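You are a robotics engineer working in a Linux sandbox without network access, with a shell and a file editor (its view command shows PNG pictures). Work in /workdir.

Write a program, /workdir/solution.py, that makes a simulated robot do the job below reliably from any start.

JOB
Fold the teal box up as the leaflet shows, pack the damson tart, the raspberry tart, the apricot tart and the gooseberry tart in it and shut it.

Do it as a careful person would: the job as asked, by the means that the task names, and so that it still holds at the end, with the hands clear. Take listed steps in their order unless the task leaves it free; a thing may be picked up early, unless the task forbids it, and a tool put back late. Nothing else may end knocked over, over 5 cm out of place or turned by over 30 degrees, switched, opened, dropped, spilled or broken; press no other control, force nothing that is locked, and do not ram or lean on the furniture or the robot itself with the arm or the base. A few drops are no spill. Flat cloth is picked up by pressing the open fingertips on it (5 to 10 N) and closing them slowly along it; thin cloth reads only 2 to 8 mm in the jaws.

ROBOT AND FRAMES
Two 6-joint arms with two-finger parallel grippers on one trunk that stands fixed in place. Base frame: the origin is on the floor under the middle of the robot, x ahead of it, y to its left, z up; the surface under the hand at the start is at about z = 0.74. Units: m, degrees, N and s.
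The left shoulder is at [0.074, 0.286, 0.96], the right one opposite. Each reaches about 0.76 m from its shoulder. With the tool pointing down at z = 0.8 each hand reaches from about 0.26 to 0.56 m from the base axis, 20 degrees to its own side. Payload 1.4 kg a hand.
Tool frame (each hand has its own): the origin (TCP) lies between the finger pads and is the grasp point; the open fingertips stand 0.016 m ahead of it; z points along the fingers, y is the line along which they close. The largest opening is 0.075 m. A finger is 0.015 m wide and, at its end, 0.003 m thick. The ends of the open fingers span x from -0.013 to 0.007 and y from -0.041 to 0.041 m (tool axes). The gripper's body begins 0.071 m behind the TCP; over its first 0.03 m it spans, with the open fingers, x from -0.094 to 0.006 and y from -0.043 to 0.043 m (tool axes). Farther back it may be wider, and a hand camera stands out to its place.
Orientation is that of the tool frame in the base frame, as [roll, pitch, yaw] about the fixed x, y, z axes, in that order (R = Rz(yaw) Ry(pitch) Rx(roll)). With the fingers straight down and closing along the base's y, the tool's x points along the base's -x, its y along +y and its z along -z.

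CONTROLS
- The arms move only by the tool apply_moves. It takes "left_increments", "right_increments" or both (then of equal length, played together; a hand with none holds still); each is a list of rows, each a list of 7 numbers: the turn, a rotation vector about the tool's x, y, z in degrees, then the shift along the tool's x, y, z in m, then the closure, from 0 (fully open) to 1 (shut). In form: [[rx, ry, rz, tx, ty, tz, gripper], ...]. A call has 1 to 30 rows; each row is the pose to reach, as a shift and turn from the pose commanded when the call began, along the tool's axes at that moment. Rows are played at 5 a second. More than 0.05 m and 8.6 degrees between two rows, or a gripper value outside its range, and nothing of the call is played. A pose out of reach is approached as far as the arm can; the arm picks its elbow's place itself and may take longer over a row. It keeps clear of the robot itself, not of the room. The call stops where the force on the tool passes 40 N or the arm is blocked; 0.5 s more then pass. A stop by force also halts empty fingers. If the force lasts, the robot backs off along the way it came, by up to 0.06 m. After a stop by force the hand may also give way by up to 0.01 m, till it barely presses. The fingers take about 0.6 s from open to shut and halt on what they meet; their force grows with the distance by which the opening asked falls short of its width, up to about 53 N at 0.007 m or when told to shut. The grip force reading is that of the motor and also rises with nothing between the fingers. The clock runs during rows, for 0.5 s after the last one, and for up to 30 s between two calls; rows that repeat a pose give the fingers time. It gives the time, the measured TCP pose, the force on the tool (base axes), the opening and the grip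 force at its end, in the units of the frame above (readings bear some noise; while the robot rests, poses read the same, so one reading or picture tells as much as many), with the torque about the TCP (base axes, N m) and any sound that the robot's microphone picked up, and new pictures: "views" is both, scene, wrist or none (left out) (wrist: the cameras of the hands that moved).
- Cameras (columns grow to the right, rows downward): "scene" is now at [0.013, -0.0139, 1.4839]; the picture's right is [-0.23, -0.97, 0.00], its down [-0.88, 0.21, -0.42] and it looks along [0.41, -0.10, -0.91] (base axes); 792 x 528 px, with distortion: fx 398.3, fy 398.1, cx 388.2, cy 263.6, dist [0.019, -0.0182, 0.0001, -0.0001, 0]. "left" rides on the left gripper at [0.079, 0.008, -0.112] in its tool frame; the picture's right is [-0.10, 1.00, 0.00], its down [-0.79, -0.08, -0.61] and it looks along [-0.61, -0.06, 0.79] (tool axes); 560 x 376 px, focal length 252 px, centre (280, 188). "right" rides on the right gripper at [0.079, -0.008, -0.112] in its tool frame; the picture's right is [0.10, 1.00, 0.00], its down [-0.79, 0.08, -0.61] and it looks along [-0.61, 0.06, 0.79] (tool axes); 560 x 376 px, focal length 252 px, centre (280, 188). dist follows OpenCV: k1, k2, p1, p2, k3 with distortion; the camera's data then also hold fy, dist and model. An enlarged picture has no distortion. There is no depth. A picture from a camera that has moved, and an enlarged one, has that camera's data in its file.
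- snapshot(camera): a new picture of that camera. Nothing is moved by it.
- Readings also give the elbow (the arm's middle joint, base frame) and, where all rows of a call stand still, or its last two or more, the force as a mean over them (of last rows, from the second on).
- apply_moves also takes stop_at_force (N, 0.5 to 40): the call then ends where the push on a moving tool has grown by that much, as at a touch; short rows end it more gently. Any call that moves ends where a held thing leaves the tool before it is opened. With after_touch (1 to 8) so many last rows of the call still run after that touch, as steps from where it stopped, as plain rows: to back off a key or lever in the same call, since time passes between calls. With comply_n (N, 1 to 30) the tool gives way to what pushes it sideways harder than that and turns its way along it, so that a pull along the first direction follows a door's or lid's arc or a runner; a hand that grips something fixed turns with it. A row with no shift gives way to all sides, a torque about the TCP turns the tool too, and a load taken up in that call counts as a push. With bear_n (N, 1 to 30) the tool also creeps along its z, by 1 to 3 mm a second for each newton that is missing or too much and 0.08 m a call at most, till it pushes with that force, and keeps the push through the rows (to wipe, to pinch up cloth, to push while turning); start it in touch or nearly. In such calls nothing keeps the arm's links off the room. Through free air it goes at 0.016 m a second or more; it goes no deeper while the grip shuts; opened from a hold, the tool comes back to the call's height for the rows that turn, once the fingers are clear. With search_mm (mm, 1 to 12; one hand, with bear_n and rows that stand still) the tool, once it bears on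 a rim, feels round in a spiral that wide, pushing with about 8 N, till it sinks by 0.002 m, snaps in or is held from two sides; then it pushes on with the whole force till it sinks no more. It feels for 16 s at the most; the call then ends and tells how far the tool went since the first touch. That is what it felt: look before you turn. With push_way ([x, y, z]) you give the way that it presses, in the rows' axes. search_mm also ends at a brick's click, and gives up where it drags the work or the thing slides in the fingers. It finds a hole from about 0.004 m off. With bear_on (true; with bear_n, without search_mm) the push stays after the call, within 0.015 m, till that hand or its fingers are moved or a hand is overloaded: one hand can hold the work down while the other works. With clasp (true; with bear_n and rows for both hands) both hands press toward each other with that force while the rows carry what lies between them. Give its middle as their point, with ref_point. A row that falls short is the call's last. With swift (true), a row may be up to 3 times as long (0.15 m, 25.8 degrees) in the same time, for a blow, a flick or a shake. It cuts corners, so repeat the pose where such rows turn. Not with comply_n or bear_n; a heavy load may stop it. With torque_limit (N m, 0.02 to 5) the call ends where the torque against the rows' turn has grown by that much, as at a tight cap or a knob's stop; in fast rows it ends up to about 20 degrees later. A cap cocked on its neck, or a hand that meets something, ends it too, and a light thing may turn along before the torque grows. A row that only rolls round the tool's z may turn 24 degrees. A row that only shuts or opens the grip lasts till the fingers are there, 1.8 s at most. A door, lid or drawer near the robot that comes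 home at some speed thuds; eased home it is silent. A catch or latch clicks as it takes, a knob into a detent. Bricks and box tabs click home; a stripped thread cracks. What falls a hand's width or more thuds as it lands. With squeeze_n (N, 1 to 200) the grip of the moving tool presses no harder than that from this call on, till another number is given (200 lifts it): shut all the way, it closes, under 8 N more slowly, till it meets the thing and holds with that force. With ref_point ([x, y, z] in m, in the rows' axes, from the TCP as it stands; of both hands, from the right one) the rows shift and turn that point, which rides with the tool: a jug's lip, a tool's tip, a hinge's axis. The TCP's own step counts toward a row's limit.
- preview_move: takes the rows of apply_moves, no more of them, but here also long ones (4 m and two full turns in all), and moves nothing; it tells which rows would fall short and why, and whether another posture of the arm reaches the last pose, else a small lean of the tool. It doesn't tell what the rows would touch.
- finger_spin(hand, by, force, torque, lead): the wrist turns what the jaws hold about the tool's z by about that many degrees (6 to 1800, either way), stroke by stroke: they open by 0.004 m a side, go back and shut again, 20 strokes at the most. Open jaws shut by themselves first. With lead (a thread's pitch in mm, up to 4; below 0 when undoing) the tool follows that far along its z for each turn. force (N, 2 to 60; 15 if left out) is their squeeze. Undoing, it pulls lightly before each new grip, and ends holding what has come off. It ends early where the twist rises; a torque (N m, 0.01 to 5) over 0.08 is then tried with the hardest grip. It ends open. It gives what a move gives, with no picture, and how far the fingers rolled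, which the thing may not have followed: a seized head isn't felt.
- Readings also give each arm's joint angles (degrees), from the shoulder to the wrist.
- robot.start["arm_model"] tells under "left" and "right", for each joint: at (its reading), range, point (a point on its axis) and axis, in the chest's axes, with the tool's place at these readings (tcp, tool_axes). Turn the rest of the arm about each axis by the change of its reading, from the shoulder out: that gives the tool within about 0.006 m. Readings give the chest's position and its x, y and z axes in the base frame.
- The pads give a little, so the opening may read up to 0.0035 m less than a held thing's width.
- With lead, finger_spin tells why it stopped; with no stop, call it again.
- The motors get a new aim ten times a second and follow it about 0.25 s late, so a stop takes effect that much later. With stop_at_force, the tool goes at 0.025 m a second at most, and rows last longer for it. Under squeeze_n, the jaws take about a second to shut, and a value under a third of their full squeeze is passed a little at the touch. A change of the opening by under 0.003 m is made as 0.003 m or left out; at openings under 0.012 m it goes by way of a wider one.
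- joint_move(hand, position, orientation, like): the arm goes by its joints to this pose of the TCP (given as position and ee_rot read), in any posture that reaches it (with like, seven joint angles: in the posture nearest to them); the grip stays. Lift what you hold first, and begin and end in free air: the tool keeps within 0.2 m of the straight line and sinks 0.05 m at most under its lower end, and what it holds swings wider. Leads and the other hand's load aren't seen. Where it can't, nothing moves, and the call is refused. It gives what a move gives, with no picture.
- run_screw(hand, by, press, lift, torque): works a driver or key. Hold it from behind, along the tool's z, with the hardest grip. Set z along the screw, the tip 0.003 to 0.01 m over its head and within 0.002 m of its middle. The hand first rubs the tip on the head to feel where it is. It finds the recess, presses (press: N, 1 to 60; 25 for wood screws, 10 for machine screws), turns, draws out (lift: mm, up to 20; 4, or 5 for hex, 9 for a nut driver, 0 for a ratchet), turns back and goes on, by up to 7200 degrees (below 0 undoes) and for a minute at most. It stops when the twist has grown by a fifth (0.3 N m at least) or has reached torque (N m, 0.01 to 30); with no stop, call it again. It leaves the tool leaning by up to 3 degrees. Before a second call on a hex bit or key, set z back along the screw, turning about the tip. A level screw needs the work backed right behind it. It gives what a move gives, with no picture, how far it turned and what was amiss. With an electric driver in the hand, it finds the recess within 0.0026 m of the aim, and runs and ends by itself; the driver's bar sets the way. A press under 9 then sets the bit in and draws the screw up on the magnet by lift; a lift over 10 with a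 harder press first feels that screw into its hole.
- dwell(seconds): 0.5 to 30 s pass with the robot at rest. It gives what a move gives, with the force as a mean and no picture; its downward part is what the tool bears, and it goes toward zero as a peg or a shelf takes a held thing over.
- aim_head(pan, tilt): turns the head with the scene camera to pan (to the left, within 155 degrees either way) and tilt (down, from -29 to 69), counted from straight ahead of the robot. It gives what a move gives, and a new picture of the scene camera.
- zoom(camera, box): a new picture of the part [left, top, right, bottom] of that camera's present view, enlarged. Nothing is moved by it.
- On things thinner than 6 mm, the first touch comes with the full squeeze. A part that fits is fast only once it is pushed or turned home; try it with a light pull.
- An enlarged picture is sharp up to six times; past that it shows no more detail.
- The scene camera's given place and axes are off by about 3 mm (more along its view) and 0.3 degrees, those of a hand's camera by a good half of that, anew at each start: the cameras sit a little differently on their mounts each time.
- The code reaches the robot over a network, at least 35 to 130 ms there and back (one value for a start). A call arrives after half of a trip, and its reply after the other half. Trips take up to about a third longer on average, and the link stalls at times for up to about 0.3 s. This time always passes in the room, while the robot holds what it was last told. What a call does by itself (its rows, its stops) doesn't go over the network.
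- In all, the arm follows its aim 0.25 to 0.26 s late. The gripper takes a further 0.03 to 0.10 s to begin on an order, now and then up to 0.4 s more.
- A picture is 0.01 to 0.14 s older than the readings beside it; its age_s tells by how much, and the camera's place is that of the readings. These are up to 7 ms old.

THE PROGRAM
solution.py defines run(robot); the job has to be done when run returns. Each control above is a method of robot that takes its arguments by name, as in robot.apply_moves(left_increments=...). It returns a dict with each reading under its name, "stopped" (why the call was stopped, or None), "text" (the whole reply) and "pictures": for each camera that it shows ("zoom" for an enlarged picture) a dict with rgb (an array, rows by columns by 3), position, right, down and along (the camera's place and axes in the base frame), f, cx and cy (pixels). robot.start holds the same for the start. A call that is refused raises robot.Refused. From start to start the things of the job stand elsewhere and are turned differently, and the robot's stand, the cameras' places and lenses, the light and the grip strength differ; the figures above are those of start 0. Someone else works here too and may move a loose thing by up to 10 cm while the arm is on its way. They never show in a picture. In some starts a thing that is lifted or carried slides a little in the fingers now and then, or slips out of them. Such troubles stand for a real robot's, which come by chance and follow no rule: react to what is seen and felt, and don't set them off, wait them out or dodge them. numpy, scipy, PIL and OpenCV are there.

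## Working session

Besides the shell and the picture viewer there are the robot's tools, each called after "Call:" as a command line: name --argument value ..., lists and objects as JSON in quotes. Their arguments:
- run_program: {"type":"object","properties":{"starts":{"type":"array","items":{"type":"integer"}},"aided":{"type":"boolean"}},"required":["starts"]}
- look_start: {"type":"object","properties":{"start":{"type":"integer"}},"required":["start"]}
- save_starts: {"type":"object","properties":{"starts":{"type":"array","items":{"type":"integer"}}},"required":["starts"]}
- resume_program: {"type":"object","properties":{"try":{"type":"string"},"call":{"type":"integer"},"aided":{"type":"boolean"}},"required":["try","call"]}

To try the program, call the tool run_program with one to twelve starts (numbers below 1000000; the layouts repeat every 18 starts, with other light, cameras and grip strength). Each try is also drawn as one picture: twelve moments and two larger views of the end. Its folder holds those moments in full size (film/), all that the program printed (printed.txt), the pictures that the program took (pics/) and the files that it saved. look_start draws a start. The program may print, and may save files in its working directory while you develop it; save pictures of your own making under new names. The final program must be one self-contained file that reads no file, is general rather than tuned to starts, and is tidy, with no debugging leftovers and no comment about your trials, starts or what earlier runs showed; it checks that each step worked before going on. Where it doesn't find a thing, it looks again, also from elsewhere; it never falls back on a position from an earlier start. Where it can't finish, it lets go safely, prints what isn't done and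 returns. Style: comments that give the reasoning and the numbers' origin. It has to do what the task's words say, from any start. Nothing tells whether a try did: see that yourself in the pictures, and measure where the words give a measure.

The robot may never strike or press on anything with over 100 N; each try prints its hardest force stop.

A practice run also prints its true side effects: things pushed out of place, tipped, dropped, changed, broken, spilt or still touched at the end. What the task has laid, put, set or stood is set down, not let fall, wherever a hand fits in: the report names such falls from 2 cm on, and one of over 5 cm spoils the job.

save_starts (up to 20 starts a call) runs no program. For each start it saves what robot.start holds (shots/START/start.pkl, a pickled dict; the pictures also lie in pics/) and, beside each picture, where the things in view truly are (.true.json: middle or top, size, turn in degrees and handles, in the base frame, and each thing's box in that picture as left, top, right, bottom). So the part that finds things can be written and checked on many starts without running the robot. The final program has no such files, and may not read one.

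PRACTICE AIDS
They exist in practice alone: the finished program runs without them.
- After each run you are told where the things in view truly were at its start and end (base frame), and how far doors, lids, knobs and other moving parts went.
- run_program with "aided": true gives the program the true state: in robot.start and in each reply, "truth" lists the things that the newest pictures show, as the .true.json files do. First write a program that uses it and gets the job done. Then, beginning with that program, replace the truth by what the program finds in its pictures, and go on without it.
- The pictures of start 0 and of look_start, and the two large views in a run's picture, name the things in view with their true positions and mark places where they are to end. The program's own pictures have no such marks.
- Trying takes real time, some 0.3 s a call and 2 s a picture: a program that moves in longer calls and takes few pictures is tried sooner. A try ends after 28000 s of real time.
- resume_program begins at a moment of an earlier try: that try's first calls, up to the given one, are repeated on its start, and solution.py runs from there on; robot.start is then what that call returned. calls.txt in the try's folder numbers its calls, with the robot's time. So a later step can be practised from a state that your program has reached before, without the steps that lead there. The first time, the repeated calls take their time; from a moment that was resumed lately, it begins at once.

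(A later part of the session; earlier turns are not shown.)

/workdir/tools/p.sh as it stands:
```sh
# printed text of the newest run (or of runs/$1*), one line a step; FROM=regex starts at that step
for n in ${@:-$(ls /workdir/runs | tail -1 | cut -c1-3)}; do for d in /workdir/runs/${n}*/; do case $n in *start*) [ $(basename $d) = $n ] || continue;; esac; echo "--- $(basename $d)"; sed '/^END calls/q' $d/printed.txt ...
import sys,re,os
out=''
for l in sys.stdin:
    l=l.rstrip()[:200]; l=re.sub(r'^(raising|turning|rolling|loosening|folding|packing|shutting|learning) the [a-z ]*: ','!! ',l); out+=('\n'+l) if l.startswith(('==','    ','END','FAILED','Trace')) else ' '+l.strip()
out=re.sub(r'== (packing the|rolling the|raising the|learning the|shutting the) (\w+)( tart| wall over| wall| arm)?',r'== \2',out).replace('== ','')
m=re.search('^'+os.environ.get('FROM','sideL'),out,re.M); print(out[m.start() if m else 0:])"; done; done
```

```bash
cd /workdir && cat model.py && sed -n 1,260p steps.py
```

```text
# ---------------------------------------------------------------- the box

# The blank's outline, measured in enlarged pictures. Its frame lies on the table under the middle of
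# the base: x to the right side, y to the lid. The card is 3 mm thick and folds about its middle.
CARD = 3.0
SIDE_CREASE, SIDE_EDGE = 81.5, 129.4
EAR_CREASE, END_CREASE = 83.2, 86.6
TOP_CREASE, INNER_CREASE, INNER_EDGE = 134.8, 141.4, 186.8
LID_CREASE, FLAP_CREASE, FLAP_EDGE = 135.0, 298.0, 337.0
WING_CREASE, WING_EDGE = 76.8, 117.0
WALL = SIDE_EDGE - SIDE_CREASE
KEPT = 0.58  # a crease that is held for some seconds keeps this share of the farthest that it was bent


def both_halves(half):
    return half + [(-x, y) for x, y in half[::-1]]


def make_panels():
    """name: (the panel that it hangs on, a point of the crease, its axis, the outline anticlockwise)"""
    panels = {"base": (None, None, None, both_halves([(SIDE_CREASE, -END_CREASE), (SIDE_CREASE, END_CREASE)]))}
    panels["front"] = ("base", (0, -END_CREASE), (-1, 0),
                       both_halves([(83, -TOP_CREASE), (83, -92), (SIDE_CREASE, -END_CREASE)]))
    panels["top"] = ("front", (0, -TOP_CREASE), (-1, 0), both_halves([(79, -INNER_CREASE), (79, -TOP_CREASE)]))
    panels["inner"] = ("top", (0, -INNER_CREASE), (-1, 0), both_halves(
        [(26.5, -INNER_EDGE), (28.5, -189.8), (61, -189.8), (63, -INNER_EDGE), (76, -INNER_EDGE), (79, -INNER_CREASE)]))
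    panels["back"] = ("base", (0, END_CREASE), (1, 0), both_halves([(SIDE_CREASE, END_CREASE), (SIDE_CREASE, LID_CREASE)]))
    panels["lid"] = ("back", (0, LID_CREASE), (1, 0), both_halves([(77.7, LID_CREASE), (77.7, FLAP_CREASE)]))
    panels["flap"] = ("lid", (0, FLAP_CREASE), (1, 0), both_halves([(72.1, FLAP_CREASE), (60.6, FLAP_EDGE)]))
    for tag, s in (("R", 1), ("L", -1)):
        def sided(outline):
            return [(s * x, y) for x, y in outline[::s]]

        panels["side" + tag] = ("base", (s * SIDE_CREASE, 0), (0, -s), sided(
            [(SIDE_CREASE, -EAR_CREASE), (SIDE_EDGE, -EAR_CREASE), (SIDE_EDGE, EAR_CREASE), (SIDE_CREASE, EAR_CREASE)]))
        panels["fear" + tag] = ("side" + tag, (0, -EAR_CREASE), (-1, 0), sided(
            [(84.1, -142.7), (117.5, -142.7), (127.5, -122.7), (127.5, -EAR_CREASE), (84.1, -EAR_CREASE)]))
        panels["bear" + tag] = ("side" + tag, (0, EAR_CREASE), (1, 0), sided(
            [(84.1, EAR_CREASE), (127.5, EAR_CREASE), (127.5, 118.7), (117.5, 138.7), (84.1, 138.7)]))
        panels["wing" + tag] = ("lid", (s * WING_CREASE, 0), (0, -s), sided(
            [(WING_CREASE, 140.4), (85, 142.1), (92.8, 146.8), (101.2, 156.1), (109.5, 168.8), (WING_EDGE, 185),
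             (WING_EDGE, 275.4), (WING_CREASE, 290.4)]))
    return panels


PANELS = make_panels()


def panel_frame(name, angles):
    """The way from the flat blank (z = 0 in the card's middle) to the box's frame, for one panel."""
    parent, point, axis, _ = PANELS[name]
    if parent is None:
        return Frame((0, 0, CARD / 2))
    R, crease = turn(vec(*axis, 0) * angles.get(name, 0.0)), vec(*point, 0)
    return panel_frame(parent, angles) * Frame(crease - R @ crease, R)


def panel_frames(angles):
    return {name: panel_frame(name, angles) for name in PANELS}


def crease_frame(name, along=0.0):
    """A frame on a panel's crease, in the flat blank's axes: x away from the panel, y the crease's axis."""
    _, point, axis, _ = PANELS[name]
    y = vec(*axis, 0)
    return Frame(vec(*point, 0) + along * np.abs(y), np.stack([np.cross(y, EZ), y, EZ], 1))


def reach_of(name):
    """How far a panel's outer edge is from its crease."""
    return -crease_frame(name).local([(x, y, 0) for x, y in PANELS[name][3]])[:, 0].min()


def spread(outline, spacing=7.0):
    """Points along a panel's outline and all over it."""
    corners = np.array(outline, float)
    edges = [a + t * (b - a) for a, b in zip(corners, np.roll(corners, -1, 0))
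             for t in np.arange(0, 1, spacing / 1.5 / np.linalg.norm(b - a))]
    low, high = corners.min(0), corners.max(0)
    inside = [(x, y) for x in np.arange(low[0] + 5, high[0], 2 * spacing) for y in np.arange(low[1] + 5, high[1], 2 * spacing)
              if cv2.pointPolygonTest(corners.astype(np.float32), (x, y), False) > 0]
    return np.array([(x, y, 0) for x, y in edges + inside])


SPREAD = {name: spread(panel[3]) for name, panel in PANELS.items()}


def hangs_on(name, other):
    return name is not None and (name == other or hangs_on(PANELS[name][0], other))


def family(name):
    """A panel and all that hangs on it."""
    return [other for other in PANELS if hangs_on(other, name)]


def card_points(angles, without=()):
    """Points all over the box in its own frame, without some panels."""
    return np.vstack([frame(SPREAD[name]) for name, frame in panel_frames(angles).items() if name not in without])


def rocked(angle, about=END_CREASE):
    """The box's pose, in its own frame, with the front tipped up: about the back wall's crease, or a line beyond."""
    pivot = Frame((0, about, CARD / 2))
    return pivot * Frame(R=turn(-angle * EX)) * pivot.inverse()


TART_WIDTH, TART_HEIGHT, BOARD = 52.0, 18.0, 12.0
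TART_SKIN = np.array([(r * cos(a), r * sin(a), z) for r, z in ((26, 18), (26, 8), (13, 18)) for a in range(0, 360, 20)])
# These leave 18 mm between the tarts, and 12 mm to the lid's wings and flap.
SPOTS = [vec(x, y, CARD) for x in (-35, 35) for y in (-35, 35)]


# ---------------------------------------------------------------- the job

# Where the box best lies for each part of the job, as (x, y, yaw): from charts of the arms' reach.
WALLS, WINGS, PACKING = [(360, 240, 10)], [(310, 400, -25), (500, 150, 40)], [(420, 140, 15)]
DETOURS = sorted(itertools.product(range(-90, 91, 10), range(-120, 201, 20), range(-40, 41, 5)),
                 key=lambda detour: np.linalg.norm(vec(*detour) / (15, 30, 8)))
PARKED = vec(-72, 10, 80, 75, 90, 0)  # out to the side, where the head sees past the arm
GAZES = ((10, 60), (30, 56), (-15, 56))
SIGN_HEIGHT = 290.0
LOCKED = {"sideL": 89.0, "sideR": 89.0, "fearL": 90.0, "fearR": 90.0, "front": 90.0, "top": 86.0, "inner": 93.0}
LID_GUESSES = [{"back": back, "lid": lid, "flap": 70 if back + lid < 168 else 90}
               for back in (50, *range(26, 91, 8)) for lid in (50, *range(-2, 95, 3))]


def along(outline, spacing):
    return np.vstack([np.linspace(a, b, int(np.linalg.norm(b - a) / spacing) + 2) for a, b in zip(outline, np.roll(outline, -1, 0))])


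def depth_in(outline, place):
    return cv2.pointPolygonTest(np.float32(outline[:, :2]), tuple(map(float, place[:2])), True)


def onward(arm, ways):
    """A path from that point on at which the hand is."""
    return ways[np.argmin([np.linalg.norm(difference(way.tool, arm.tool)) for way in ways]):]


def merit(plans):
    return min(plan.merit for plan in plans) if plans else -np.inf


class Job:
    def __init__(self, robot):
        self.rig, self.troubles = Rig(robot), (Failed, robot.Refused)
        self.left, self.right, self.head = self.rig.left, self.rig.right, Head(self.rig)
        self.box, self.angles, self.guesses = None, dict.fromkeys(PANELS, 0.0), []
        self.table, self.boards, self.signs, self.tarts = None, [], [], {}
        self.map, self.things, self.pressed = None, np.zeros((0, 3)), False
        self.rolls = {name: itertools.cycle((0, 0.9, -0.7, 1.7)) for name in PANELS}

    # ------------------------------------------------------------ looking

    def look(self):
        """Find the box, its panels' angles and what stands round it anew, with the arms out of the way."""
        self.park(self.left)
        self.park(self.right)
        for attempt, gaze in enumerate(GAZES[:1] + GAZES):
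            self.head.aim(gaze)
            wide = self.head.view()
            self.map = TableMap(wide)
            # The box is sought in the shape that it should have, and in that of the first guess at another.
            shapes = [{**self.angles, **guess} for guess in [{}] + self.guesses[:1]]
            if all(found := [self.map.find_box(shape, None if attempt else self.box) for shape in shapes]):
                view = self.head.view(np.vstack([self.map.teal_patch(), found[0](card_points(self.angles))]))
                score, box, angles = max((sight_box(view, box, self.angles, self.guesses) for box in (self.box, *found) if box),
                                         key=lambda seen: seen[0])
                if score > (0.55 if attempt else 0.75):  # a right fit finds nine tenths of the borders, a wrong one a third
                    self.box, self.angles, self.guesses = box, {**angles, **(LOCKED if angles["front"] > 80 else {})}, []
                    self.table, boards, self.signs = self.map.survey(box, angles, self.table)
                    # A shadow beside the board would add to it, so its outline is kept while all of that is still dark.
                    self.boards = [next((old for old in self.boards if min(depth_in(new, point) for point in old) > -9), new)
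                                   for new in boards]
                    self.tarts = {name: place for name in FILLINGS if (place := self.find_tart(wide, name)) is not None}
                    return self.take_stock()
            self.guesses = self.guesses or [{name: a} for name in PANELS if self.angles[name] > 5 for a in range(0, 121, 4)]
        raise Failed("the box is not to be seen")

    def find_tart(self, view, name, near=None):
        """A tart's place, in the box, on the board or on the table; None if the picture doesn't show it."""
        place = vec(430, 0, TABLE + BOARD) if near is None else near
        for reach, cell in ((480, 2.0) if near is None else (30, 1.0), (12, 0.7)):
            place, score = find_tart(view, name, place, reach, cell, self.table)
            inside = np.abs(self.box.local(place)[:2]).max() < SIDE_CREASE
            # One whose middle is off the board by less than its radius leans on the board's edge.
            over = max((depth_in(board, place) for board in self.boards), default=-np.inf)
            place[2] = TABLE + (CARD if inside else np.interp(over, (-26, -16, 4), (0, BOARD / 2, BOARD)))
        return place if score > 0.35 else None  # a tart scores 0.5 or more, anything else under 0.3

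    def hand_picture(self, arm):
        self.rig.wait(0.5)  # the picture is older than the readings
        return self.rig.zoom(arm.name, (0, 0), self.rig.robot.start["pictures"][arm.name]["rgb"].shape[1::-1])

    def hand_view(self, arm):
        picture = self.hand_picture(arm)
        return View(picture, arm.tool * arm.mount)

    def seek(self, name):
        """Look from several sides, with the hands' cameras, for a tart that the head doesn't see."""
        for arm in (self.right, self.left):
            for tool in self.viewpoints(arm, 5):
                if name not in self.tarts:
                    self.go(arm, Way(tool, FULL_OPENING))
                    if (place := self.find_tart(self.hand_view(arm), name)) is not None:
                        self.tarts[name] = place
            self.park(arm)
        if name not in self.tarts:
            raise Failed("the %s tart is not to be seen" % name)

    def box_moved(self):
        return TableMap(self.head.view(self.box(card_points(self.angles)), 60)).astray(self.box, self.angles, self.map) > 500

    def take_stock(self):
        """Points on all that stands round the box. A sign is taken for a wall on its foot, though it leans back."""
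        things = [TART_SKIN + place for name, place in self.tarts.items() if not self.is_packed(name)]
        things += [along(board, 8) + BOARD * EZ for board in self.boards]
        things += [along(sign, 20) + height * EZ for sign in self.signs for height in np.arange(0, SIGN_HEIGHT, 20)]
        things = np.vstack(things + [np.zeros((0, 3))])
        self.things = things[things[:, 0] < 760]

    def is_packed(self, name):
        """Whether a tart stands in one quarter of the box, clear of where the wings and the flap will come down."""
        return name in self.tarts and np.abs(self.box.local(self.tarts[name]) - SPOTS).max(1).min() < 12

    def expect(self, **angles):
        """Note the angle at which a panel should come to rest. The next look searches all others as well."""
        self.angles.update(angles)
        self.guesses = [{name: a} for name in angles for a in range(0, 125, 2)]

    def viewpoints(self, arm, count):
        """Poses from which a hand sees the blank, chosen to tell the most about the arm's errors."""
        random, points, found = np.random.default_rng(0), self.obstacles(), []
        for _ in range(4000):
            # The camera sees best 22 degrees off the tool's axis, just past the fingertips.
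            target, distance = self.box((0, random.uniform(-90, 150), 0)), random.uniform(230, 400)
            R = turn((*random.normal(0, 28, 2), 0)) @ turn(random.uniform(-120, 120) * EZ) @ axes(-EZ, -EX)
            tool = placed(target, R, vec(79, 0, -112) + distance * vec(-0.37, 0, 0.93))
            if (len(found) < 250 and R[2, 0] * 0.37 - R[2, 2] * 0.93 > 0.6 and tool(TIP)[2] > TABLE + 70
                    and arm.margin(Way(tool)) > 6 and self.rig.clearance(arm, tool, FULL_OPENING, points) > 50):
                q = arm.joints(Way(tool))
                # A turn of each joint, and a shift of the foot, move the tool so.
                slopes = np.c_[np.stack([difference(arm.pose(q + change), tool) for change in np.eye(6)], 1), np.eye(6, 3)]
                slopes /= VIEW_NOISE[:, None] * (distance / 250) ** 2
                found.append((q, slopes.T @ slopes))
        certainty, chosen = np.diag(ERROR_SPREAD[:9] ** -2.0), []
        while found and len(chosen) < count:
            q, gain = found.pop(int(np.argmax([np.linalg.slogdet(certainty + gain)[1] for _, gain in found])))
            certainty = certainty + gain
            chosen.append(q)
        tour = [arm.q]
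        while chosen:
            tour.append(chosen.pop(int(np.argmin([np.abs(q - tour[-1]).max() for q in chosen]))))
        return [arm.pose(q) for q in tour[1:]]

    def calibrate(self, arm):
        """Learn where a hand truly is, from its own camera's views of the flat blank."""
        box, shots = self.box, []
        for tool in self.viewpoints(arm, 12):
            self.go(arm, Way(tool, FULL_OPENING))
            picture = self.hand_picture(arm)
            shots.append((arm.q, picture))
        self.look()
        if len(shots) < 8 or np.abs(difference(self.box, box)).max() > 2:
            raise Failed("the blank was moved meanwhile")
        arm.calibrated = fit_arm(arm, shots, box) >= 0.7 * len(shots)
        if not arm.calibrated:
            arm.correct(USUAL_ERROR)
        arm.take(self.rig.reply)
        arm.settle()
        self.rig.sync(arm)

    # ------------------------------------------------------------ getting about

    def obstacles(self):
        return np.vstack([self.things, self.box(card_points(self.angles))]) if self.box else self.things

    def go(self, arm, way):
        arm.parked = False
        self.rig.travel(arm, way.tool, way.opening, self.obstacles())

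    def park(self, arm):
        if not arm.parked:
            self.go(arm, Way(arm.pose(PARKED), arm.way.opening))
            self.rig.sync(arm)
            arm.parked = True

    def approach(self, plan):
        """Go to where a path begins, and see that nobody has moved the box meanwhile. Gives the arm and the other legs."""
        self.go(plan.arm, plan.legs[0][0])
        if self.box_moved():
            raise Failed("the box has been moved")
        return plan.arm, *plan.legs[1:]

    def reach(self, arm, ways, **options):
        """A leg on which the hand should meet nothing hard."""
        if self.rig.move(arm, ways, **options):
            raise Failed("the %s hand met something" % arm.name)

    def withdraw(self):
        """Ease off, let go and draw each hand back along its fingers."""
        for arm in (self.right, self.left):
            if arm.tool(TIP)[2] < TABLE + 200 and not arm.parked:
                tool, opening = arm.tool, min(arm.opening + 16, FULL_OPENING)
                self.rig.move(arm, [Way(tool)])
                self.rig.jaws(arm, opening)
                self.rig.move(arm, [way for back in (20, 45) if arm.margin(way := backed_off(Way(tool, opening), back)) > -1], step=12)

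    def until(self, what, done, act, *details, tries=12):
        """Act until a new look shows the thing done."""
        for _ in range(tries):
            if done():
                return
            try:
                act(*details)
            except self.troubles as trouble:
                print("%s: %s" % (what, trouble))
                self.withdraw()
            self.look()
        if not done():
            raise Failed(what)

    # ------------------------------------------------------------ placing the box

    def choose(self, box, lots, least):
        """The best plan from a lot of paths, for the box at a place, or from each of two lots for two hands at once."""
        def plans(lot, *other):
            return lot.plans(self.rig, box, self.things, least, *other)

        alone, best = list(itertools.islice(plans(lots[-1]), 1)), []
        if len(lots) == 1 or not alone:
            return alone
        for first in plans(lots[0]):
            if merit([first] + alone) <= merit(best):
                break
            if second := next(plans(lots[1], first.arm.bulk_at(first.legs[-1][-1].tool)), None):
                best = max(best, [first, second], key=merit)
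        return best

    def footing(self, box):
        """How well the table bears the base, and the lid once its turn has come, where the head sees them."""
        borne = [(x, y, 0) for x in (-75, 75) for y in (-75, FLAP_CREASE if self.angles["bearL"] > 60 else 75)]
        return box(borne)[:, 0].min() - max(self.table[0][0], STAND - 5)

    def free_room(self):
        """A function that tells how far the box at a place, with its lid laid down, is from all else."""
        card = card_points({**self.angles, "back": 0, "lid": 0})
        things = cKDTree(np.vstack([self.things[:, :2], (9000, 0)]))
        return lambda box: things.query(box(card)[:, :2], distance_upper_bound=50)[0].min()

    def place_for(self, stations, lots):
        """The best of the free places near some stations from which the paths can be followed, and its merit."""
        room, best = self.free_room(), (-np.inf, None, -np.inf)
        for station in stations:
            count = 0
            for detour in DETOURS:
                if count >= (5 if best[2] > 2.5 else 25) or best[0] > 4.5:
                    break
                x, y, yaw = vec(*station) + detour
                box = level(x, y, TABLE, yaw)
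                if self.footing(box) > 5 and room(box) > 15 and (plans := self.choose(box, lots, 3)):
                    found = merit(plans) - np.linalg.norm(vec(*detour) / (40, 80, 20)), box, merit(plans)
                    best, count = max(best, found, key=lambda entry: entry[0]), count + 1
        return best[1:]

    def arrange(self, stations, *lots, content=5.0):
        """Plans for some lots of paths. The box stays where it is, unless it would lie much better near a station."""
        for shifts in range(4):
            here = self.footing(self.box) > -15 and self.choose(self.box, lots, 1)
            if merit(here) >= content - 3 * shifts:
```

```bash
cd /workdir && sed -n 261,520p steps.py; cat main.py exp.py
```

```text
                return here
            goal, there = self.place_for(stations, lots)
            if merit(here) >= there - 2 - 2 * shifts or here and np.abs(difference(goal, self.box) * (1, 1, 1, 3, 3, 3)).max() < 7:
                break
            self.shift(goal)
            self.look()
        if here := self.choose(self.box, lots, 0):
            return here
        raise Failed("there is no place where the hands can get at the box")

    def shift(self, goal):
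        """Slide the box toward a place, round what is in the way, as far as one grip reaches.

        Where no wall can be gripped it is dragged under a fingertip, which can't turn it.
        """
        room, means = self.free_room(), []
        if max(self.angles["sideL"], self.angles["sideR"]) > 12:
            means.append((carrying, self.handle, goal))
        if self.angles["front"] < 80:
            means.append((dragging, self.drag, Frame(goal.p, self.box.R)))
        for count, (paths, slide, end) in itertools.product((10, 7, 5, 3), means):
            middle = self.box.toward(end, 0.5)
            routes = [[a.toward(b, t) for a, b in ((self.box, via), (via, end)) for t in np.linspace(0.2, 1, 5)]
                      for via in (middle, Frame(self.box.p, end.R), Frame(end.p, self.box.R), middle + 50 * EY, middle + -40 * EX)]
            route = max(routes, key=lambda route: min(*map(room, route), 12))[:count]
            if min(map(room, route)) > min(room(self.box), 6) - 2 and (paths is carrying or np.linalg.norm(route[-1].p - self.box.p) > 25):
                if plans := self.choose(self.box, [paths(self.angles, [Frame()] + [self.box.inverse() * pose for pose in route])], 1):
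                    if self.angles["front"] < 80:
                        self.guesses = [{name: a} for name in ("sideL", "sideR") for a in range(0, 125, 2)]
                    slide(*plans)
                    self.box = route[-1]
                    return
        raise Failed("the box can't be brought to a better place")

    def drag(self, plan):
        arm, slide, away = self.approach(plan)
        self.reach(arm, slide[:1], step=8, squeeze_n=15)
        self.rig.move(arm, slide[1:], step=12)
        self.rig.move(arm, away)

    def handle(self, plan, seconds=0, squeeze=30):
        """Grip the card, go out along a path, stay there while the crease takes a set, come back and let go."""
        arm, around, out, back, away = self.approach(plan)
        self.reach(arm, around, step=10, squeeze_n=squeeze)
        self.rig.jaws(arm, 0, rows=1)
        self.rig.move(arm, out[:1], step=4, holding=True)  # the jaws are slow to follow a panel that turns in them
        if self.rig.move(arm, out[1:], step=18, holding=True):
            back = onward(arm, back)
        elif seconds:
            self.rig.wait(seconds)
        self.rig.move(arm, back, holding=True)
        self.rig.jaws(arm, away[0].opening, rows=2)
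        self.rig.move(arm, away)

    # ------------------------------------------------------------ folding

    def pinch(self, name):
        # The flat blank can be dragged but not turned, and only roughly, so it stays wherever the hand can get at it.
        flat = max(self.angles["sideL"], self.angles["sideR"]) < 12
        stations = [(400, max(self.box.p[1], 180), self.box.yaw)] if flat else WALLS
        plan, = self.arrange(stations, pinching(name, self.angles), content=2 if flat else 5)
        rig, (arm, press, touch, stroke, release, away) = self.rig, self.approach(plan)
        self.expect(**{name: 16.0})
        # Both fingers bear only within a degree of roll, so each new try has another. Far out, the arm's links bend.
        roll, deeper = next(self.rolls[name]) + 0.6 * name.endswith("R"), 0.0

        def amended(way, opening=None):
            R = way.tool.R @ turn(-roll * np.sign(way.at[1]) * EX)
            return Way(placed(way.tool(way.at) - deeper * EZ, R, way.at), way.opening if opening is None else opening, way.force, way.at)

        # Close to the robot the arm is stiff, so that a small error in height takes much of the press.
        for tries in (3, 2, 1, 0):
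            stop = rig.move(arm, map(amended, press), step=5, squeeze_n=17)
            if not tries or not stop and arm.force[2] > 24:
                break
            rig.move(arm, [amended(press[0]), plan.legs[0][0]], step=5)
            deeper += -0.7 if stop else 1.0
        rig.move(arm, [amended(touch[0])] * 2, step=8)
        rig.jaws(arm, 0, rows=1)
        rig.move(arm, [amended(way, 0) for way in stroke + stroke[-1:]])
        arm.way.opening = stroke[-1].opening
        rig.move(arm, release * 2, step=10)
        rig.move(arm, away, step=15)

    def bend(self, name, stations, steadied=False):
        """Bend a panel; the right hand may steady the box meanwhile, where the table alone would let it turn."""
        lots = [pressing(self.angles, 6, "right"), bending(name, self.angles, 0)] if steadied else [bending(name, self.angles)]
        plans = self.arrange(stations, *lots, content=5 if self.angles["sideL"] > 35 else -3)
        if steadied:
            self.press(plans[0])
        try:
            self.handle(plans[-1], 7)
        finally:
            self.expect(**{name: 82.0})
        if steadied:
            self.ease_off(plans[0])

    def press(self, plan):
        arm, down = self.approach(plan)
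        self.rig.move(arm, down + down[-1:], step=6, squeeze_n=15)
        if arm.tool(TIP)[2] < TABLE + WALL - 5:
            raise Failed("the fingers slid off the wall")

    def ease_off(self, plan):
        self.rig.move(plan.arm, plan.legs[1][1::-1] + plan.legs[0], step=8)

    def raise_side(self, name):
        if self.angles[name] < 13:
            self.pinch(name)
        else:
            self.bend(name, WALLS)

    def roll_front(self):
        holder, roller = self.arrange(WALLS, holding(self.angles), rolling(self.angles))
        rig, (left, around, tipped, upright) = self.rig, self.approach(holder)
        self.reach(left, around, step=10, squeeze_n=30)
        rig.jaws(left, 0, rows=1)
        rig.move(left, upright + tipped, step=8)
        right, (hover, under, roll, rock, up, seat, away) = roller.arm, roller.legs
        self.go(right, hover[0])
        self.reach(right, under, step=10, squeeze_n=30)
        before = {name: self.angles[name] for name in LOCKED}
        # Unless the tabs hold it, the wall springs back to 70 degrees or less.
        self.guesses = [{**before, "front": front, "top": 0.58 * curl, "inner": 0.42 * curl}
                        for front in (52, *range(0, 73, 4)) for curl in (100, *range(0, 121, 10))] + [LOCKED]
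        self.angles.update(LOCKED)
        rig.move(left, upright, step=8)
        for way in roll:
            rig.move(right, [way], step=10)
        for squeeze in (40, 53, 53):
            rig.move(right, rock, step=10, squeeze_n=squeeze)
            if right.opening < 11.5:  # the finished wall is 9.6 mm thick
                rig.jaws(right, up[0].opening)
                rig.move(right, up * 2, step=8)
                rig.jaws(right, 0, squeeze_n=30)
                rig.move(right, seat, step=10, squeeze_n=10)  # the pads slide on the front wall, and take the inner one along
                break
        rig.jaws(right, right.opening + 7)
        rig.move(right, away)
        rig.move(left, [Way(upright[0].tool, 0)])
        rig.jaws(left, 30)
        rig.move(left, [Way(upright[0].tool + 45 * EZ)])

    def lock_front(self):
        """Roll the front wall over the ears; once it stays there, press its tabs home. If they don't click, they missed the slots."""
        self.pressed = self.angles["front"] > 80 and not self.pressed
        if not self.pressed:
            return self.roll_front()
        plan, = self.arrange(WALLS, pressing(self.angles, 28, "left"), content=0)
        self.press(plan)
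        self.ease_off(plan)

    def raise_back(self):
        plan, = self.arrange(WALLS, tipping(self.angles))
        try:
            self.handle(plan, 7, squeeze=40)
        finally:
            self.expect(back=32.0)

    # ------------------------------------------------------------ packing and shutting

    def pack(self):
        """Carry the first tart that isn't in its place yet."""
        rig, waiting = self.rig, [name for name in FILLINGS if not self.is_packed(name)]
        if waiting[0] not in self.tarts:
            self.seek(waiting[0])
        places = [self.tarts[name] for name in waiting if name in self.tarts]
        packed = [self.box.local(place) for name, place in self.tarts.items() if name not in waiting]
        plan, = self.arrange(PACKING, Packing(places, packed, self.angles), content=-2)
        arm, (hover, down, carry, put, away) = plan.arm, plan.legs
        self.go(arm, hover[0])
        place = self.find_tart(self.hand_view(arm), waiting[0], places[0])
        if place is None or np.linalg.norm(place - places[0]) > 12:
            raise Failed("the %s tart has been moved" % waiting[0])
        pick = Way(down[0].tool + (place - places[0]))
        # Pastry keeps a dent from 7 N on. The jaws come near first, since they close slowly under so small a force.
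        self.reach(arm, [pick] * 2, step=10, squeeze_n=3)
        rig.jaws(arm, TART_WIDTH + 8, rows=1)
        rig.jaws(arm, 0, rows=1)
        if not TART_WIDTH - 12 < arm.opening < TART_WIDTH + 2:
            raise Failed("the %s tart isn't between the fingers" % waiting[0])
        if rig.move(arm, carry, holding=True) or self.box_moved():
            rig.move(arm, onward(arm, carry[::-1]), holding=True)
            put, away = [pick], hover
        rig.move(arm, put * 2, step=8, holding=True)
        rig.jaws(arm, away[0].opening)
        rig.move(arm, away, step=12)

    def shut(self):
        """Bring the lid down, and hold it there while its creases take a set."""
        if self.angles["back"] + self.angles["lid"] > 168:  # the flap is in already
            closer, = self.arrange(PACKING, pressing(self.angles, 6, "left", 0), content=0)
            self.press(closer)
            away = closer.legs[1][0], closer.legs[0][0]
        else:
            tucker, closer = self.arrange(PACKING, tucking(self.angles), closing(self.angles), content=2)
            self.tuck(tucker, closer)
            away = closer.legs[-1]
        self.angles, self.guesses = {**self.angles, "back": 89.0, "lid": 90.0, "flap": 88.0}, LID_GUESSES
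        self.rig.wait(12)
        self.rig.move(closer.arm, away[:1], step=3)
        self.rig.move(closer.arm, away[1:])

    def tuck(self, tucker, closer):
        rig, (right, down, out, inward, off) = self.rig, self.approach(tucker)
        self.reach(right, down + down[-1:], step=8, squeeze_n=8)
        left, (hover, over, lower, home, _) = closer.arm, closer.legs
        self.go(left, hover[0])
        self.guesses = LID_GUESSES

        def check():
            """The finger comes to rest within 2 mm of its aim, unless card stands on card, which mustn't be forced."""
            if left.tool(TIP)[2] > left.way.tool(TIP)[2] + 4.5:
                rig.move(right, [backed_off(right.way, 40)])
                rig.move(left, over[:-4:-1], step=12)
                raise Failed("the lid caught on a wall")

        rig.move(left, over, step=12)
        rig.move(right, out, step=15)
        rig.move(left, lower[:1] * 2, step=8)
        check()
        rig.move(right, inward[:1], step=8)
        rig.together(lower + lower[-1:], inward + inward[-1:])
        check()
        rig.move(right, off, step=10)
        rig.move(left, home, step=4)

    # ------------------------------------------------------------ the leaflet's steps

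    def steps(self):
        """Each as (what is to be done, whether it is, how, details)."""
        def stands(name, least):
            return lambda: self.angles[name] > least

        steps = [("learning the %s arm" % arm.name, lambda arm=arm: arm.calibrated, self.calibrate, arm) for arm in (self.left, self.right)]
        steps += [("raising the sides", stands(name, 72), self.raise_side, name) for name in ("sideL", "sideR")]
        steps += [("turning the front ears in", stands(name, 74), self.bend, name, WALLS) for name in ("fearL", "fearR")]
        steps += [("rolling the front wall over", lambda: self.pressed and self.rig.clicks and self.angles["front"] > 80, self.lock_front)]
        steps += [("turning the back ears in", stands(name, 76), self.bend, name, WALLS, True) for name in ("bearR", "bearL")]
        steps += [("loosening the wings", stands(name, 12), self.pinch, name) for name in ("wingL", "wingR")]
        steps += [("raising the back wall", stands("back", 24), self.raise_back)]
        steps += [("folding the wings and the flap", stands(name, least), self.bend, name, station)
                  for name, least, station in (("wingR", 81, WINGS), ("wingL", 81, WINGS), ("flap", 60, PACKING))]
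        steps += [("packing the %s tart" % name, lambda count=count: all(map(self.is_packed, list(FILLINGS)[:count])), self.pack)
                  for count, name in enumerate(FILLINGS, 1)]
        return steps + [("shutting the lid", lambda: self.angles["back"] + self.angles["lid"] > 177.5 and not any(map(self.is_packed, FILLINGS)),
                         self.shut)]

    def begin(self):
        self.look()
        self.box = self.head.level(self.box)
        self.look()


def run(robot):
    job = Job(robot)
    steps = job.steps()
    try:
        job.begin()
        while steps:
            job.until(*steps[0])
            steps.pop(0)
    except job.troubles as trouble:
        print("Gave up (%s). Not done: %s." % (trouble, ", ".join(dict.fromkeys(step[0] for step in steps))))
        with contextlib.suppress(*job.troubles):
            job.withdraw()
def trace(job):
    move = job.rig.move
    def traced(arm, ways, *a, **k):
        stop = move(arm, ways, *a, **k); f = sys._getframe(1)
        if f.f_code.co_name == 'roll_front' and 'squeeze_n' in k:
            T = truth(job)[1]; say('[%d o%.1f T%.0f/%.0f%s]' % (k['squeeze_n'], arm.opening, T['top'], T['front'] + T['top'] + T['inner'], ' C' * job.rig.reply['text'].count('click')))
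        if f.f_code.co_name == 'pinch' and 'squeeze_n' in k: w = arm.way; say('F%.0f/%.0f' % (arm.force[2], -w.tool.local(arm.tool(TIP))[1] * np.sign(w.at[1])))
        if f.f_code.co_name == 'jaws' and f.f_back.f_code.co_name == 'pinch': say('o%.0f' % arm.opening)
        return stop
    job.rig.move = traced
def main(job):
    trace(job); job.begin(); do(job)
```

```bash
cd /workdir && sh tools/p.sh 079
```

```text
--- 079_start1
sideL pinch l8 F27/11 o60 #115 s98 (473 157 -13) sideL=17 bend l8 #131 s97 (478 158 -12) sideL=49 ->(360 240 10) #146 s98 (364 239 10) bend l7 #162 s88 (364 239 10) sideL=78
sideR pinch l8 F29/-1 o54 #174 s87 (355 239 9) sideR=15 ->(340 200 30) #189 s85 (342 201 30) bend l3 #203 s84 (337 196 30) sideR=38 bend l7 #219 s86 (339 196 30) sideR=77
fearL ->(360 240 10) #234 s89 (359 240 10) bend l8 #250 s84 (354 244 12) fearL=85
fearR ->(360 260 5) #265 s92 (360 260 5) bend l5 #281 s95 (365 265 2) fearR=85
front ->(360 220 10) #296 s87 (360 221 10) roll_front l8 r6 [40 o8.7 T75/271] [10 o8.7 T78/271] #334 s95 (361 220 10) front=90 lock_front l8 #344 s93 (361 220 10) clicks 2
bearR bend r6 l6 #366 s95 (363 221 9) bearR=89
bearL bend r6 l8 #388 s94 (364 221 9) bearL=88
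wingL pinch l7 F23/2 F14/-3 F25/-6 o50 #406 s96 (377 223 7) pinch l8 F31/10 o46 #419 s97 (383 222 7) wingL=14
wingR pinch l8 F30/-2 o49 #431 s98 (384 222 7) wingR=15
back raise_back l4 #447 s97 (385 220 8) back=30
wingR ->(320 400 -20) #461 s97 (318 392 -19) bend l3 #475 s97 (322 392 -19) wingR=86
wingL ->(500 150 45) #489 s97 (448 223 25) ->(500 150 45) #504 s98 (502 151 45) bend l5 #520 s98 (501 152 45) wingL=86
flap bend l5 #535 s96 (500 151 44) flap=71
damson pack r-0 #552 s96 (500 151 44) damson at [-36.5 -35.6]
raspberry pack r-0 #569 s93 (500 151 44) raspberry at [-36.9  32. ]
apricot pack l2 #586 s94 (500 151 44) apricot at [ 36.3 -30.7]
gooseberry pack l2 #603 s94 (500 151 44) gooseberry at [33.2 35.7]
lid ->(420 140 15) #618 s96 (426 138 16) shut r7 l8 weak damson 0.31 #642 s80 (426 139 15) back=89 lid=59 bearR=84 bearL=83 no-damson no-raspberry no-apricot no-gooseberry !! there is no place where the hands can get at the box oose, [name for name in PANELS if name not in unsure])[0]
          ~~~~~~~^^^^^^^^^^^^^^^^^^^^^^^^^^^^^^^^^^^^^^^^^^^^^^^^^^^^^^^^^^^^^^^^^^^^^^^^^^^^^^^^^^^^^^^^^^^^^^^^^^^^^^ File "solution.py", line 707, in fit_box
    seen = np.isfinite(view.at(view.teal, points[:, None])[:, 0])
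                       ~~~~~~~^^^^^^^^^^^^^^^^^^^^^^^^^^^^ File "solution.py", line 591, in at
    return cv2.remap(image, pixels, None, cv2.INTER_LINEAR, borderValue=(np.nan,) * 4)
           ~~~~~~~~~^^^^^^^^^^^^^^^^^^^^^^^^^^^^^^^^^^^^^^^^^^^^^^^^^^^^^^^^^^^^^^^^^^ cv2.error: OpenCV(4.12.0) /io/opencv/modules/imgproc/src/imgwarp.cpp:1703: error: (-215:Assertion failed) !_map1.empty() in function 'remap'
END calls 646 real 2961s
--- 079_start41
sideL pinch l8 F26/10 o58 #114 s94 (423 78 -25) sideL=15 bend l7 #130 s96 (432 75 -24) sideL=36 ->(360 240 10) #145 s98 (372 241 10) bend l7 #161 s96 (368 242 10) sideL=77
sideR pinch l8 F28/-1 o56 #173 s97 (355 241 10) sideR=11 pinch l8 F30/-1 o50 #185 s95 (349 240 11) ->(340 220 30) #200 s92 (339 223 30) bend l4 #214 s90 (335 216 30) sideR=26 bearR=4(1) bend l6 #228 s92 (336 214 30) sideR=51 bend l7 #243 s92 (337 212 31) sideR=78 bearR=0
fearL ->(360 240 10) #258 s97 (358 240 11) bend l8 #274 s96 (353 242 13) fearL=85
fearR ->(360 240 5) #289 s98 (359 241 6) bend l4 #305 s97 (362 245 4) fearR=85
front roll_front l8 r4 [40 o8.7 T75/270] [10 o8.7 T78/271] #342 s99 (362 244 4) front=90 lock_front l8 #352 s98 (362 244 4) clicks 2
bearR bend r6 l6 #374 s98 (363 245 4) bearR=88
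bearL bend r6 l8 #398 s98 (362 246 4) bearL=88
wingL pinch l8 F25/5 o49 #410 s98 (363 245 4) wingL=15
wingR pinch l8 F30/-2 o49 #422 s99 (359 245 5) wingR=14
back raise_back l6 #438 s98 (357 242 6) back=29(32)
wingR ->(310 380 -25) #452 s96 (308 377 -25) bend l4 #466 s96 (311 373 -24) back=26 wingR=86
wingL bend l6 #481 s96 (311 374 -24) wingL=86
flap ->(420 140 15) #496 s97 (424 141 15) bend l6 #510 s98 (425 140 15) flap=71
damson pack r0 #528 s98 (425 140 15) damson at [30.9 33.8]
raspberry pack r1 #544 s97 (425 140 15) raspberry at [ 30.3 -35. ]
apricot pack r1 #561 s96 (425 140 15) apricot at [-36.   31.9]
gooseberry pack r1 #578 s95 (425 140 15) gooseberry at [-36.3 -35.6]
lid shut r7 l8 weak damson 0.40 #602 s95 (426 138 15) back=88 lid=93 flap=90
END calls 602 real 2877s
--- 079_start45
sideL pinch l7 F27/5 o58 #115 s93 (346 187 35) sideL=16 ->(400 240 15) #126 s94 (377 217 38) bend l6 #142 s93 (381 219 38) sideL=37 bend l7 #158 s87 (379 218 38) sideL=77
sideR pinch l8 F29/-0 o60 #172 s87 (381 219 38) sideR=16 ->(340 200 35) #187 s85 (345 204 35) bend l2 #201 s84 (340 198 35) sideR=20 fearR=4 bend l4 #215 s87 (344 196 35) sideR=51 bend l7 #231 s87 (344 195 35) sideR=78 fearR=-0
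fearL ->(360 240 10) #246 s96 (359 239 10) bend l8 #262 s95 (354 241 12) fearL=86
fearR bend l4 #278 s95 (358 246 9) fearR=84
front roll_front l8 r4 [40 o8.7 T73/270] [10 o8.8 T78/270] #316 s96 (358 246 8) front=90 lock_front l8 #326 s95 (359 246 8) clicks 2
bearR bend r6 l6 #348 s95 (360 247 8) bearR=88
bearL bend r6 l8 #370 s96 (359 247 7) bearL=87
wingL pinch l7 F14/5 F16/-3 F26/-8 o22 #387 s95 (374 245 2) boards 2 signs 1 pinch l8 F28/9 o50 #399 s94 (373 244 2) wingL=17
wingR pinch l8 F29/-3 o50 #411 s95 (374 244 2) wingR=14(16)
back raise_back l4 #427 s97 (375 243 2) back=29(32)
wingR ->(310 400 -25) #441 s89 (310 398 -25) lid=3(-1) bend l3 #456 s87 (316 397 -24) wingR=86
wingL bend l4 #471 s87 (318 397 -24) wingL=85
flap ->(420 140 15) #485 s97 (421 140 15) bend l6 #500 s97 (422 139 15) flap=71
damson pack r1 #517 s97 (422 139 15) damson at [30.4 34.3]
raspberry pack r2 weak raspberry 0.44 #533 s97 (422 139 15) raspberry at [ 31.5 -34.3]
apricot pack r2 #550 s95 (422 139 15) apricot at [-36.4  34.9]
gooseberry pack r2 !! the gooseberry tart has been moved #562 s95 (422 139 15) pack r2 #579 s95 (422 139 15) gooseberry at [-33.6 -34.9]
lid shut r7 l8 weak damson 0.40 #603 s94 (423 137 15) back=87 lid=93 flap=90
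END calls 603 real 2713s
--- 079_start50
sideL pinch l8 F25/11 o56 #114 s96 (476 133 -22) sideL=15 bend l8 #130 s98 (481 131 -22) sideL=37 ->(360 240 10) #145 s97 (373 243 11) bend l7 #161 s91 (371 243 11) sideL=77
sideR pinch l8 F30/-0 o57 #173 s89 (359 241 11) sideR=16 ->(330 220 25) #188 s84 (331 220 25) bend l2 #202 s81 (322 214 25) sideR=35 bend l7 #218 s83 (324 212 26) sideR=77
fearL ->(360 240 10) #233 s86 (357 241 11) bend l8 #249 s84 (354 243 12) fearL=79
fearR ->(360 260 5) #264 s91 (360 259 6) bend l4 #280 s94 (364 264 3) fearR=85
front roll_front l8 r4 [40 o8.6 T75/271] [10 o8.6 T77/271] #317 s95 (365 264 3) front=90 lock_front l8 #327 s94 (365 264 3) clicks 2
bearR bend r6 l6 #349 s94 (366 264 3) bearR=88
bearL bend r6 l8 #371 s94 (366 265 4) bearL=88
wingL pinch l8 F27/7 o50 #383 s95 (369 264 3) wingL=16
wingR pinch l8 F28/1 o49 #395 s94 (368 264 3) wingR=15
back raise_back l4 #411 s95 (367 263 4) back=30
wingR ->(330 400 -25) #425 s96 (328 397 -25) bend l4 #439 s96 (332 397 -24) wingR=86
wingL ->(330 380 -25) #452 s96 (329 382 -25) bend l6 #467 s96 (331 380 -24) wingL=85
flap ->(420 140 15) #481 s98 (422 141 15) bend l6 #495 s98 (424 138 15) flap=71
damson pack r2 !! the damson tart has been moved #505 s98 (424 138 15) pack r2 #521 s98 (424 138 15) damson at [30.2 36.4]
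raspberry pack r3 #537 s97 (424 138 15) raspberry at [-37.7  35.5]
apricot pack r3 #554 s96 (424 138 15) apricot at [ 29.9 -34. ]
gooseberry pack r3 #571 s96 (424 138 15) gooseberry at [-33.4 -35.6]
lid shut r7 l8 weak damson 0.37 #595 s96 (425 136 15) back=87 lid=97 flap=91
END calls 595 real 2712s
--- 079_start67
sideL pinch l8 F28/6 o58 #114 s94 (404 81 13) sideL=16 bend l5 #130 s95 (408 82 13) sideL=39 bend l5 #146 s89 (409 81 13) sideL=78
sideR ->(360 240 10) #161 s81 (361 239 10) pinch l8 F29/-1 o59 #174 s79 (350 238 9) sideR=16 ->(360 200 35) #189 s82 (360 202 35) bend l2 #203 s81 (357 195 35) sideR=43 bend l6 #219 s82 (359 195 35) sideR=78
fearL ->(360 240 10) #234 s80 (359 239 10) bend l8 #250 s81 (355 240 12) fearL=86
fearR ->(360 240 5) #265 s84 (359 241 5) bend l6 #281 s86 (365 247 1) fearR=84
front roll_front l8 r4 [40 o8.6 T74/270] [10 o9.0 T80/271 C C] #318 s89 (367 247 1) front=90 clicks 2 lock_front l8 #328 s89 (367 247 1)
bearR bend r6 l6 #350 s88 (369 247 1) bearR=89
bearL bend r6 l8 #372 s88 (369 247 1) bearL=88
wingL pinch l8 F27/7 o50 #384 s87 (370 246 -0) wingL=16
wingR pinch l8 F28/-1 o51 #396 s88 (369 245 1) wingR=16
back raise_back l6 #412 s92 (369 244 2) back=29(31)
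wingR ->(320 360 -15) #427 s92 (320 358 -15) bend l3 #441 s92 (327 353 -14) wingR=87
wingL ->(330 400 -30) #455 s87 (330 397 -30) bend l4 #469 s89 (330 395 -29) back=25(29) lid=2(-2) wingL=86
flap ->(420 140 15) #483 s95 (422 140 15) lid=2(-2) bend l6 #498 s97 (425 139 15) flap=71
damson pack r1 #514 s97 (425 139 15) damson at [29.2 35.5]
raspberry pack r1 !! the raspberry tart has been moved #526 s97 (425 139 15) pack r1 !! the raspberry tart has been moved #538 s97 (425 139 15) pack r1 !! the raspberry tart has been moved #550 s97 (425 139 15) pack r1 !! the raspberry tart has been moved #562 s97 (425 139 15) pack r1 !! the raspberry tart has been moved #574 s97 (425 139 15) pack r1 !! the raspberry tart has been moved #586 s97 (425 139 15) pack r1 !! the raspberry tart has been moved #598 s97 (425 139 15) pack r1 !! the raspberry tart has been moved #610 s97 (425 139 15) pack r1 !! the raspberry tart has been moved #622 s97 (425 139 15) pack r1 !! the raspberry tart has been moved #634 s97 (425 139 15) pack r1 !! the raspberry tart has been moved #646 s97 (425 139 15) pack r1 !! the raspberry tart has been moved #658 s97 (425 139 15)
FAILED packing the raspberry tart
END calls 658 real 2767s
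--- 079_start69
sideL ->(400 220 -5) #112 s98 (369 202 -3) pinch l8 F25/10 o56 #126 s95 (371 202 -3) sideL=14 ->(400 240 20) #137 s97 (390 229 -2) ->(400 240 20) !! the box can't be brought to a better place #139 s97 (390 229 -2) ->(400 240 20) !! the box can't be brought to a better place #141 s97 (390 229 -2) ->(400 240 20) !! the box can't be brought to a better place #143 s97 (390 229 -2) ->(400 240 20) !! the box can't be brought to a better place #145 s97 (390 229 -2) ->(400 240 20) !! the box can't be brought to a better place #147 s97 (390 229 -2) ->(400 240 20) !! the box can't be brought to a better place #149 s97 (390 229 -2) ->(400 240 20) !! the box can't be brought to a better place #151 s97 (390 229 -2) ->(400 240 20) !! the box can't be brought to a better place #153 s97 (390 229 -2) ->(400 240 20) !! the box can't be brought to a better place #155 s97 (390 229 -2) ->(400 240 20) !! the box can't be brought to a better place #157 s97 (390 229 -2) ->(400 240 20) !! the box can't be brought to a better place #159 s97 (390 229 -2)
FAILED raising the sides
END calls 159 real 584s
```

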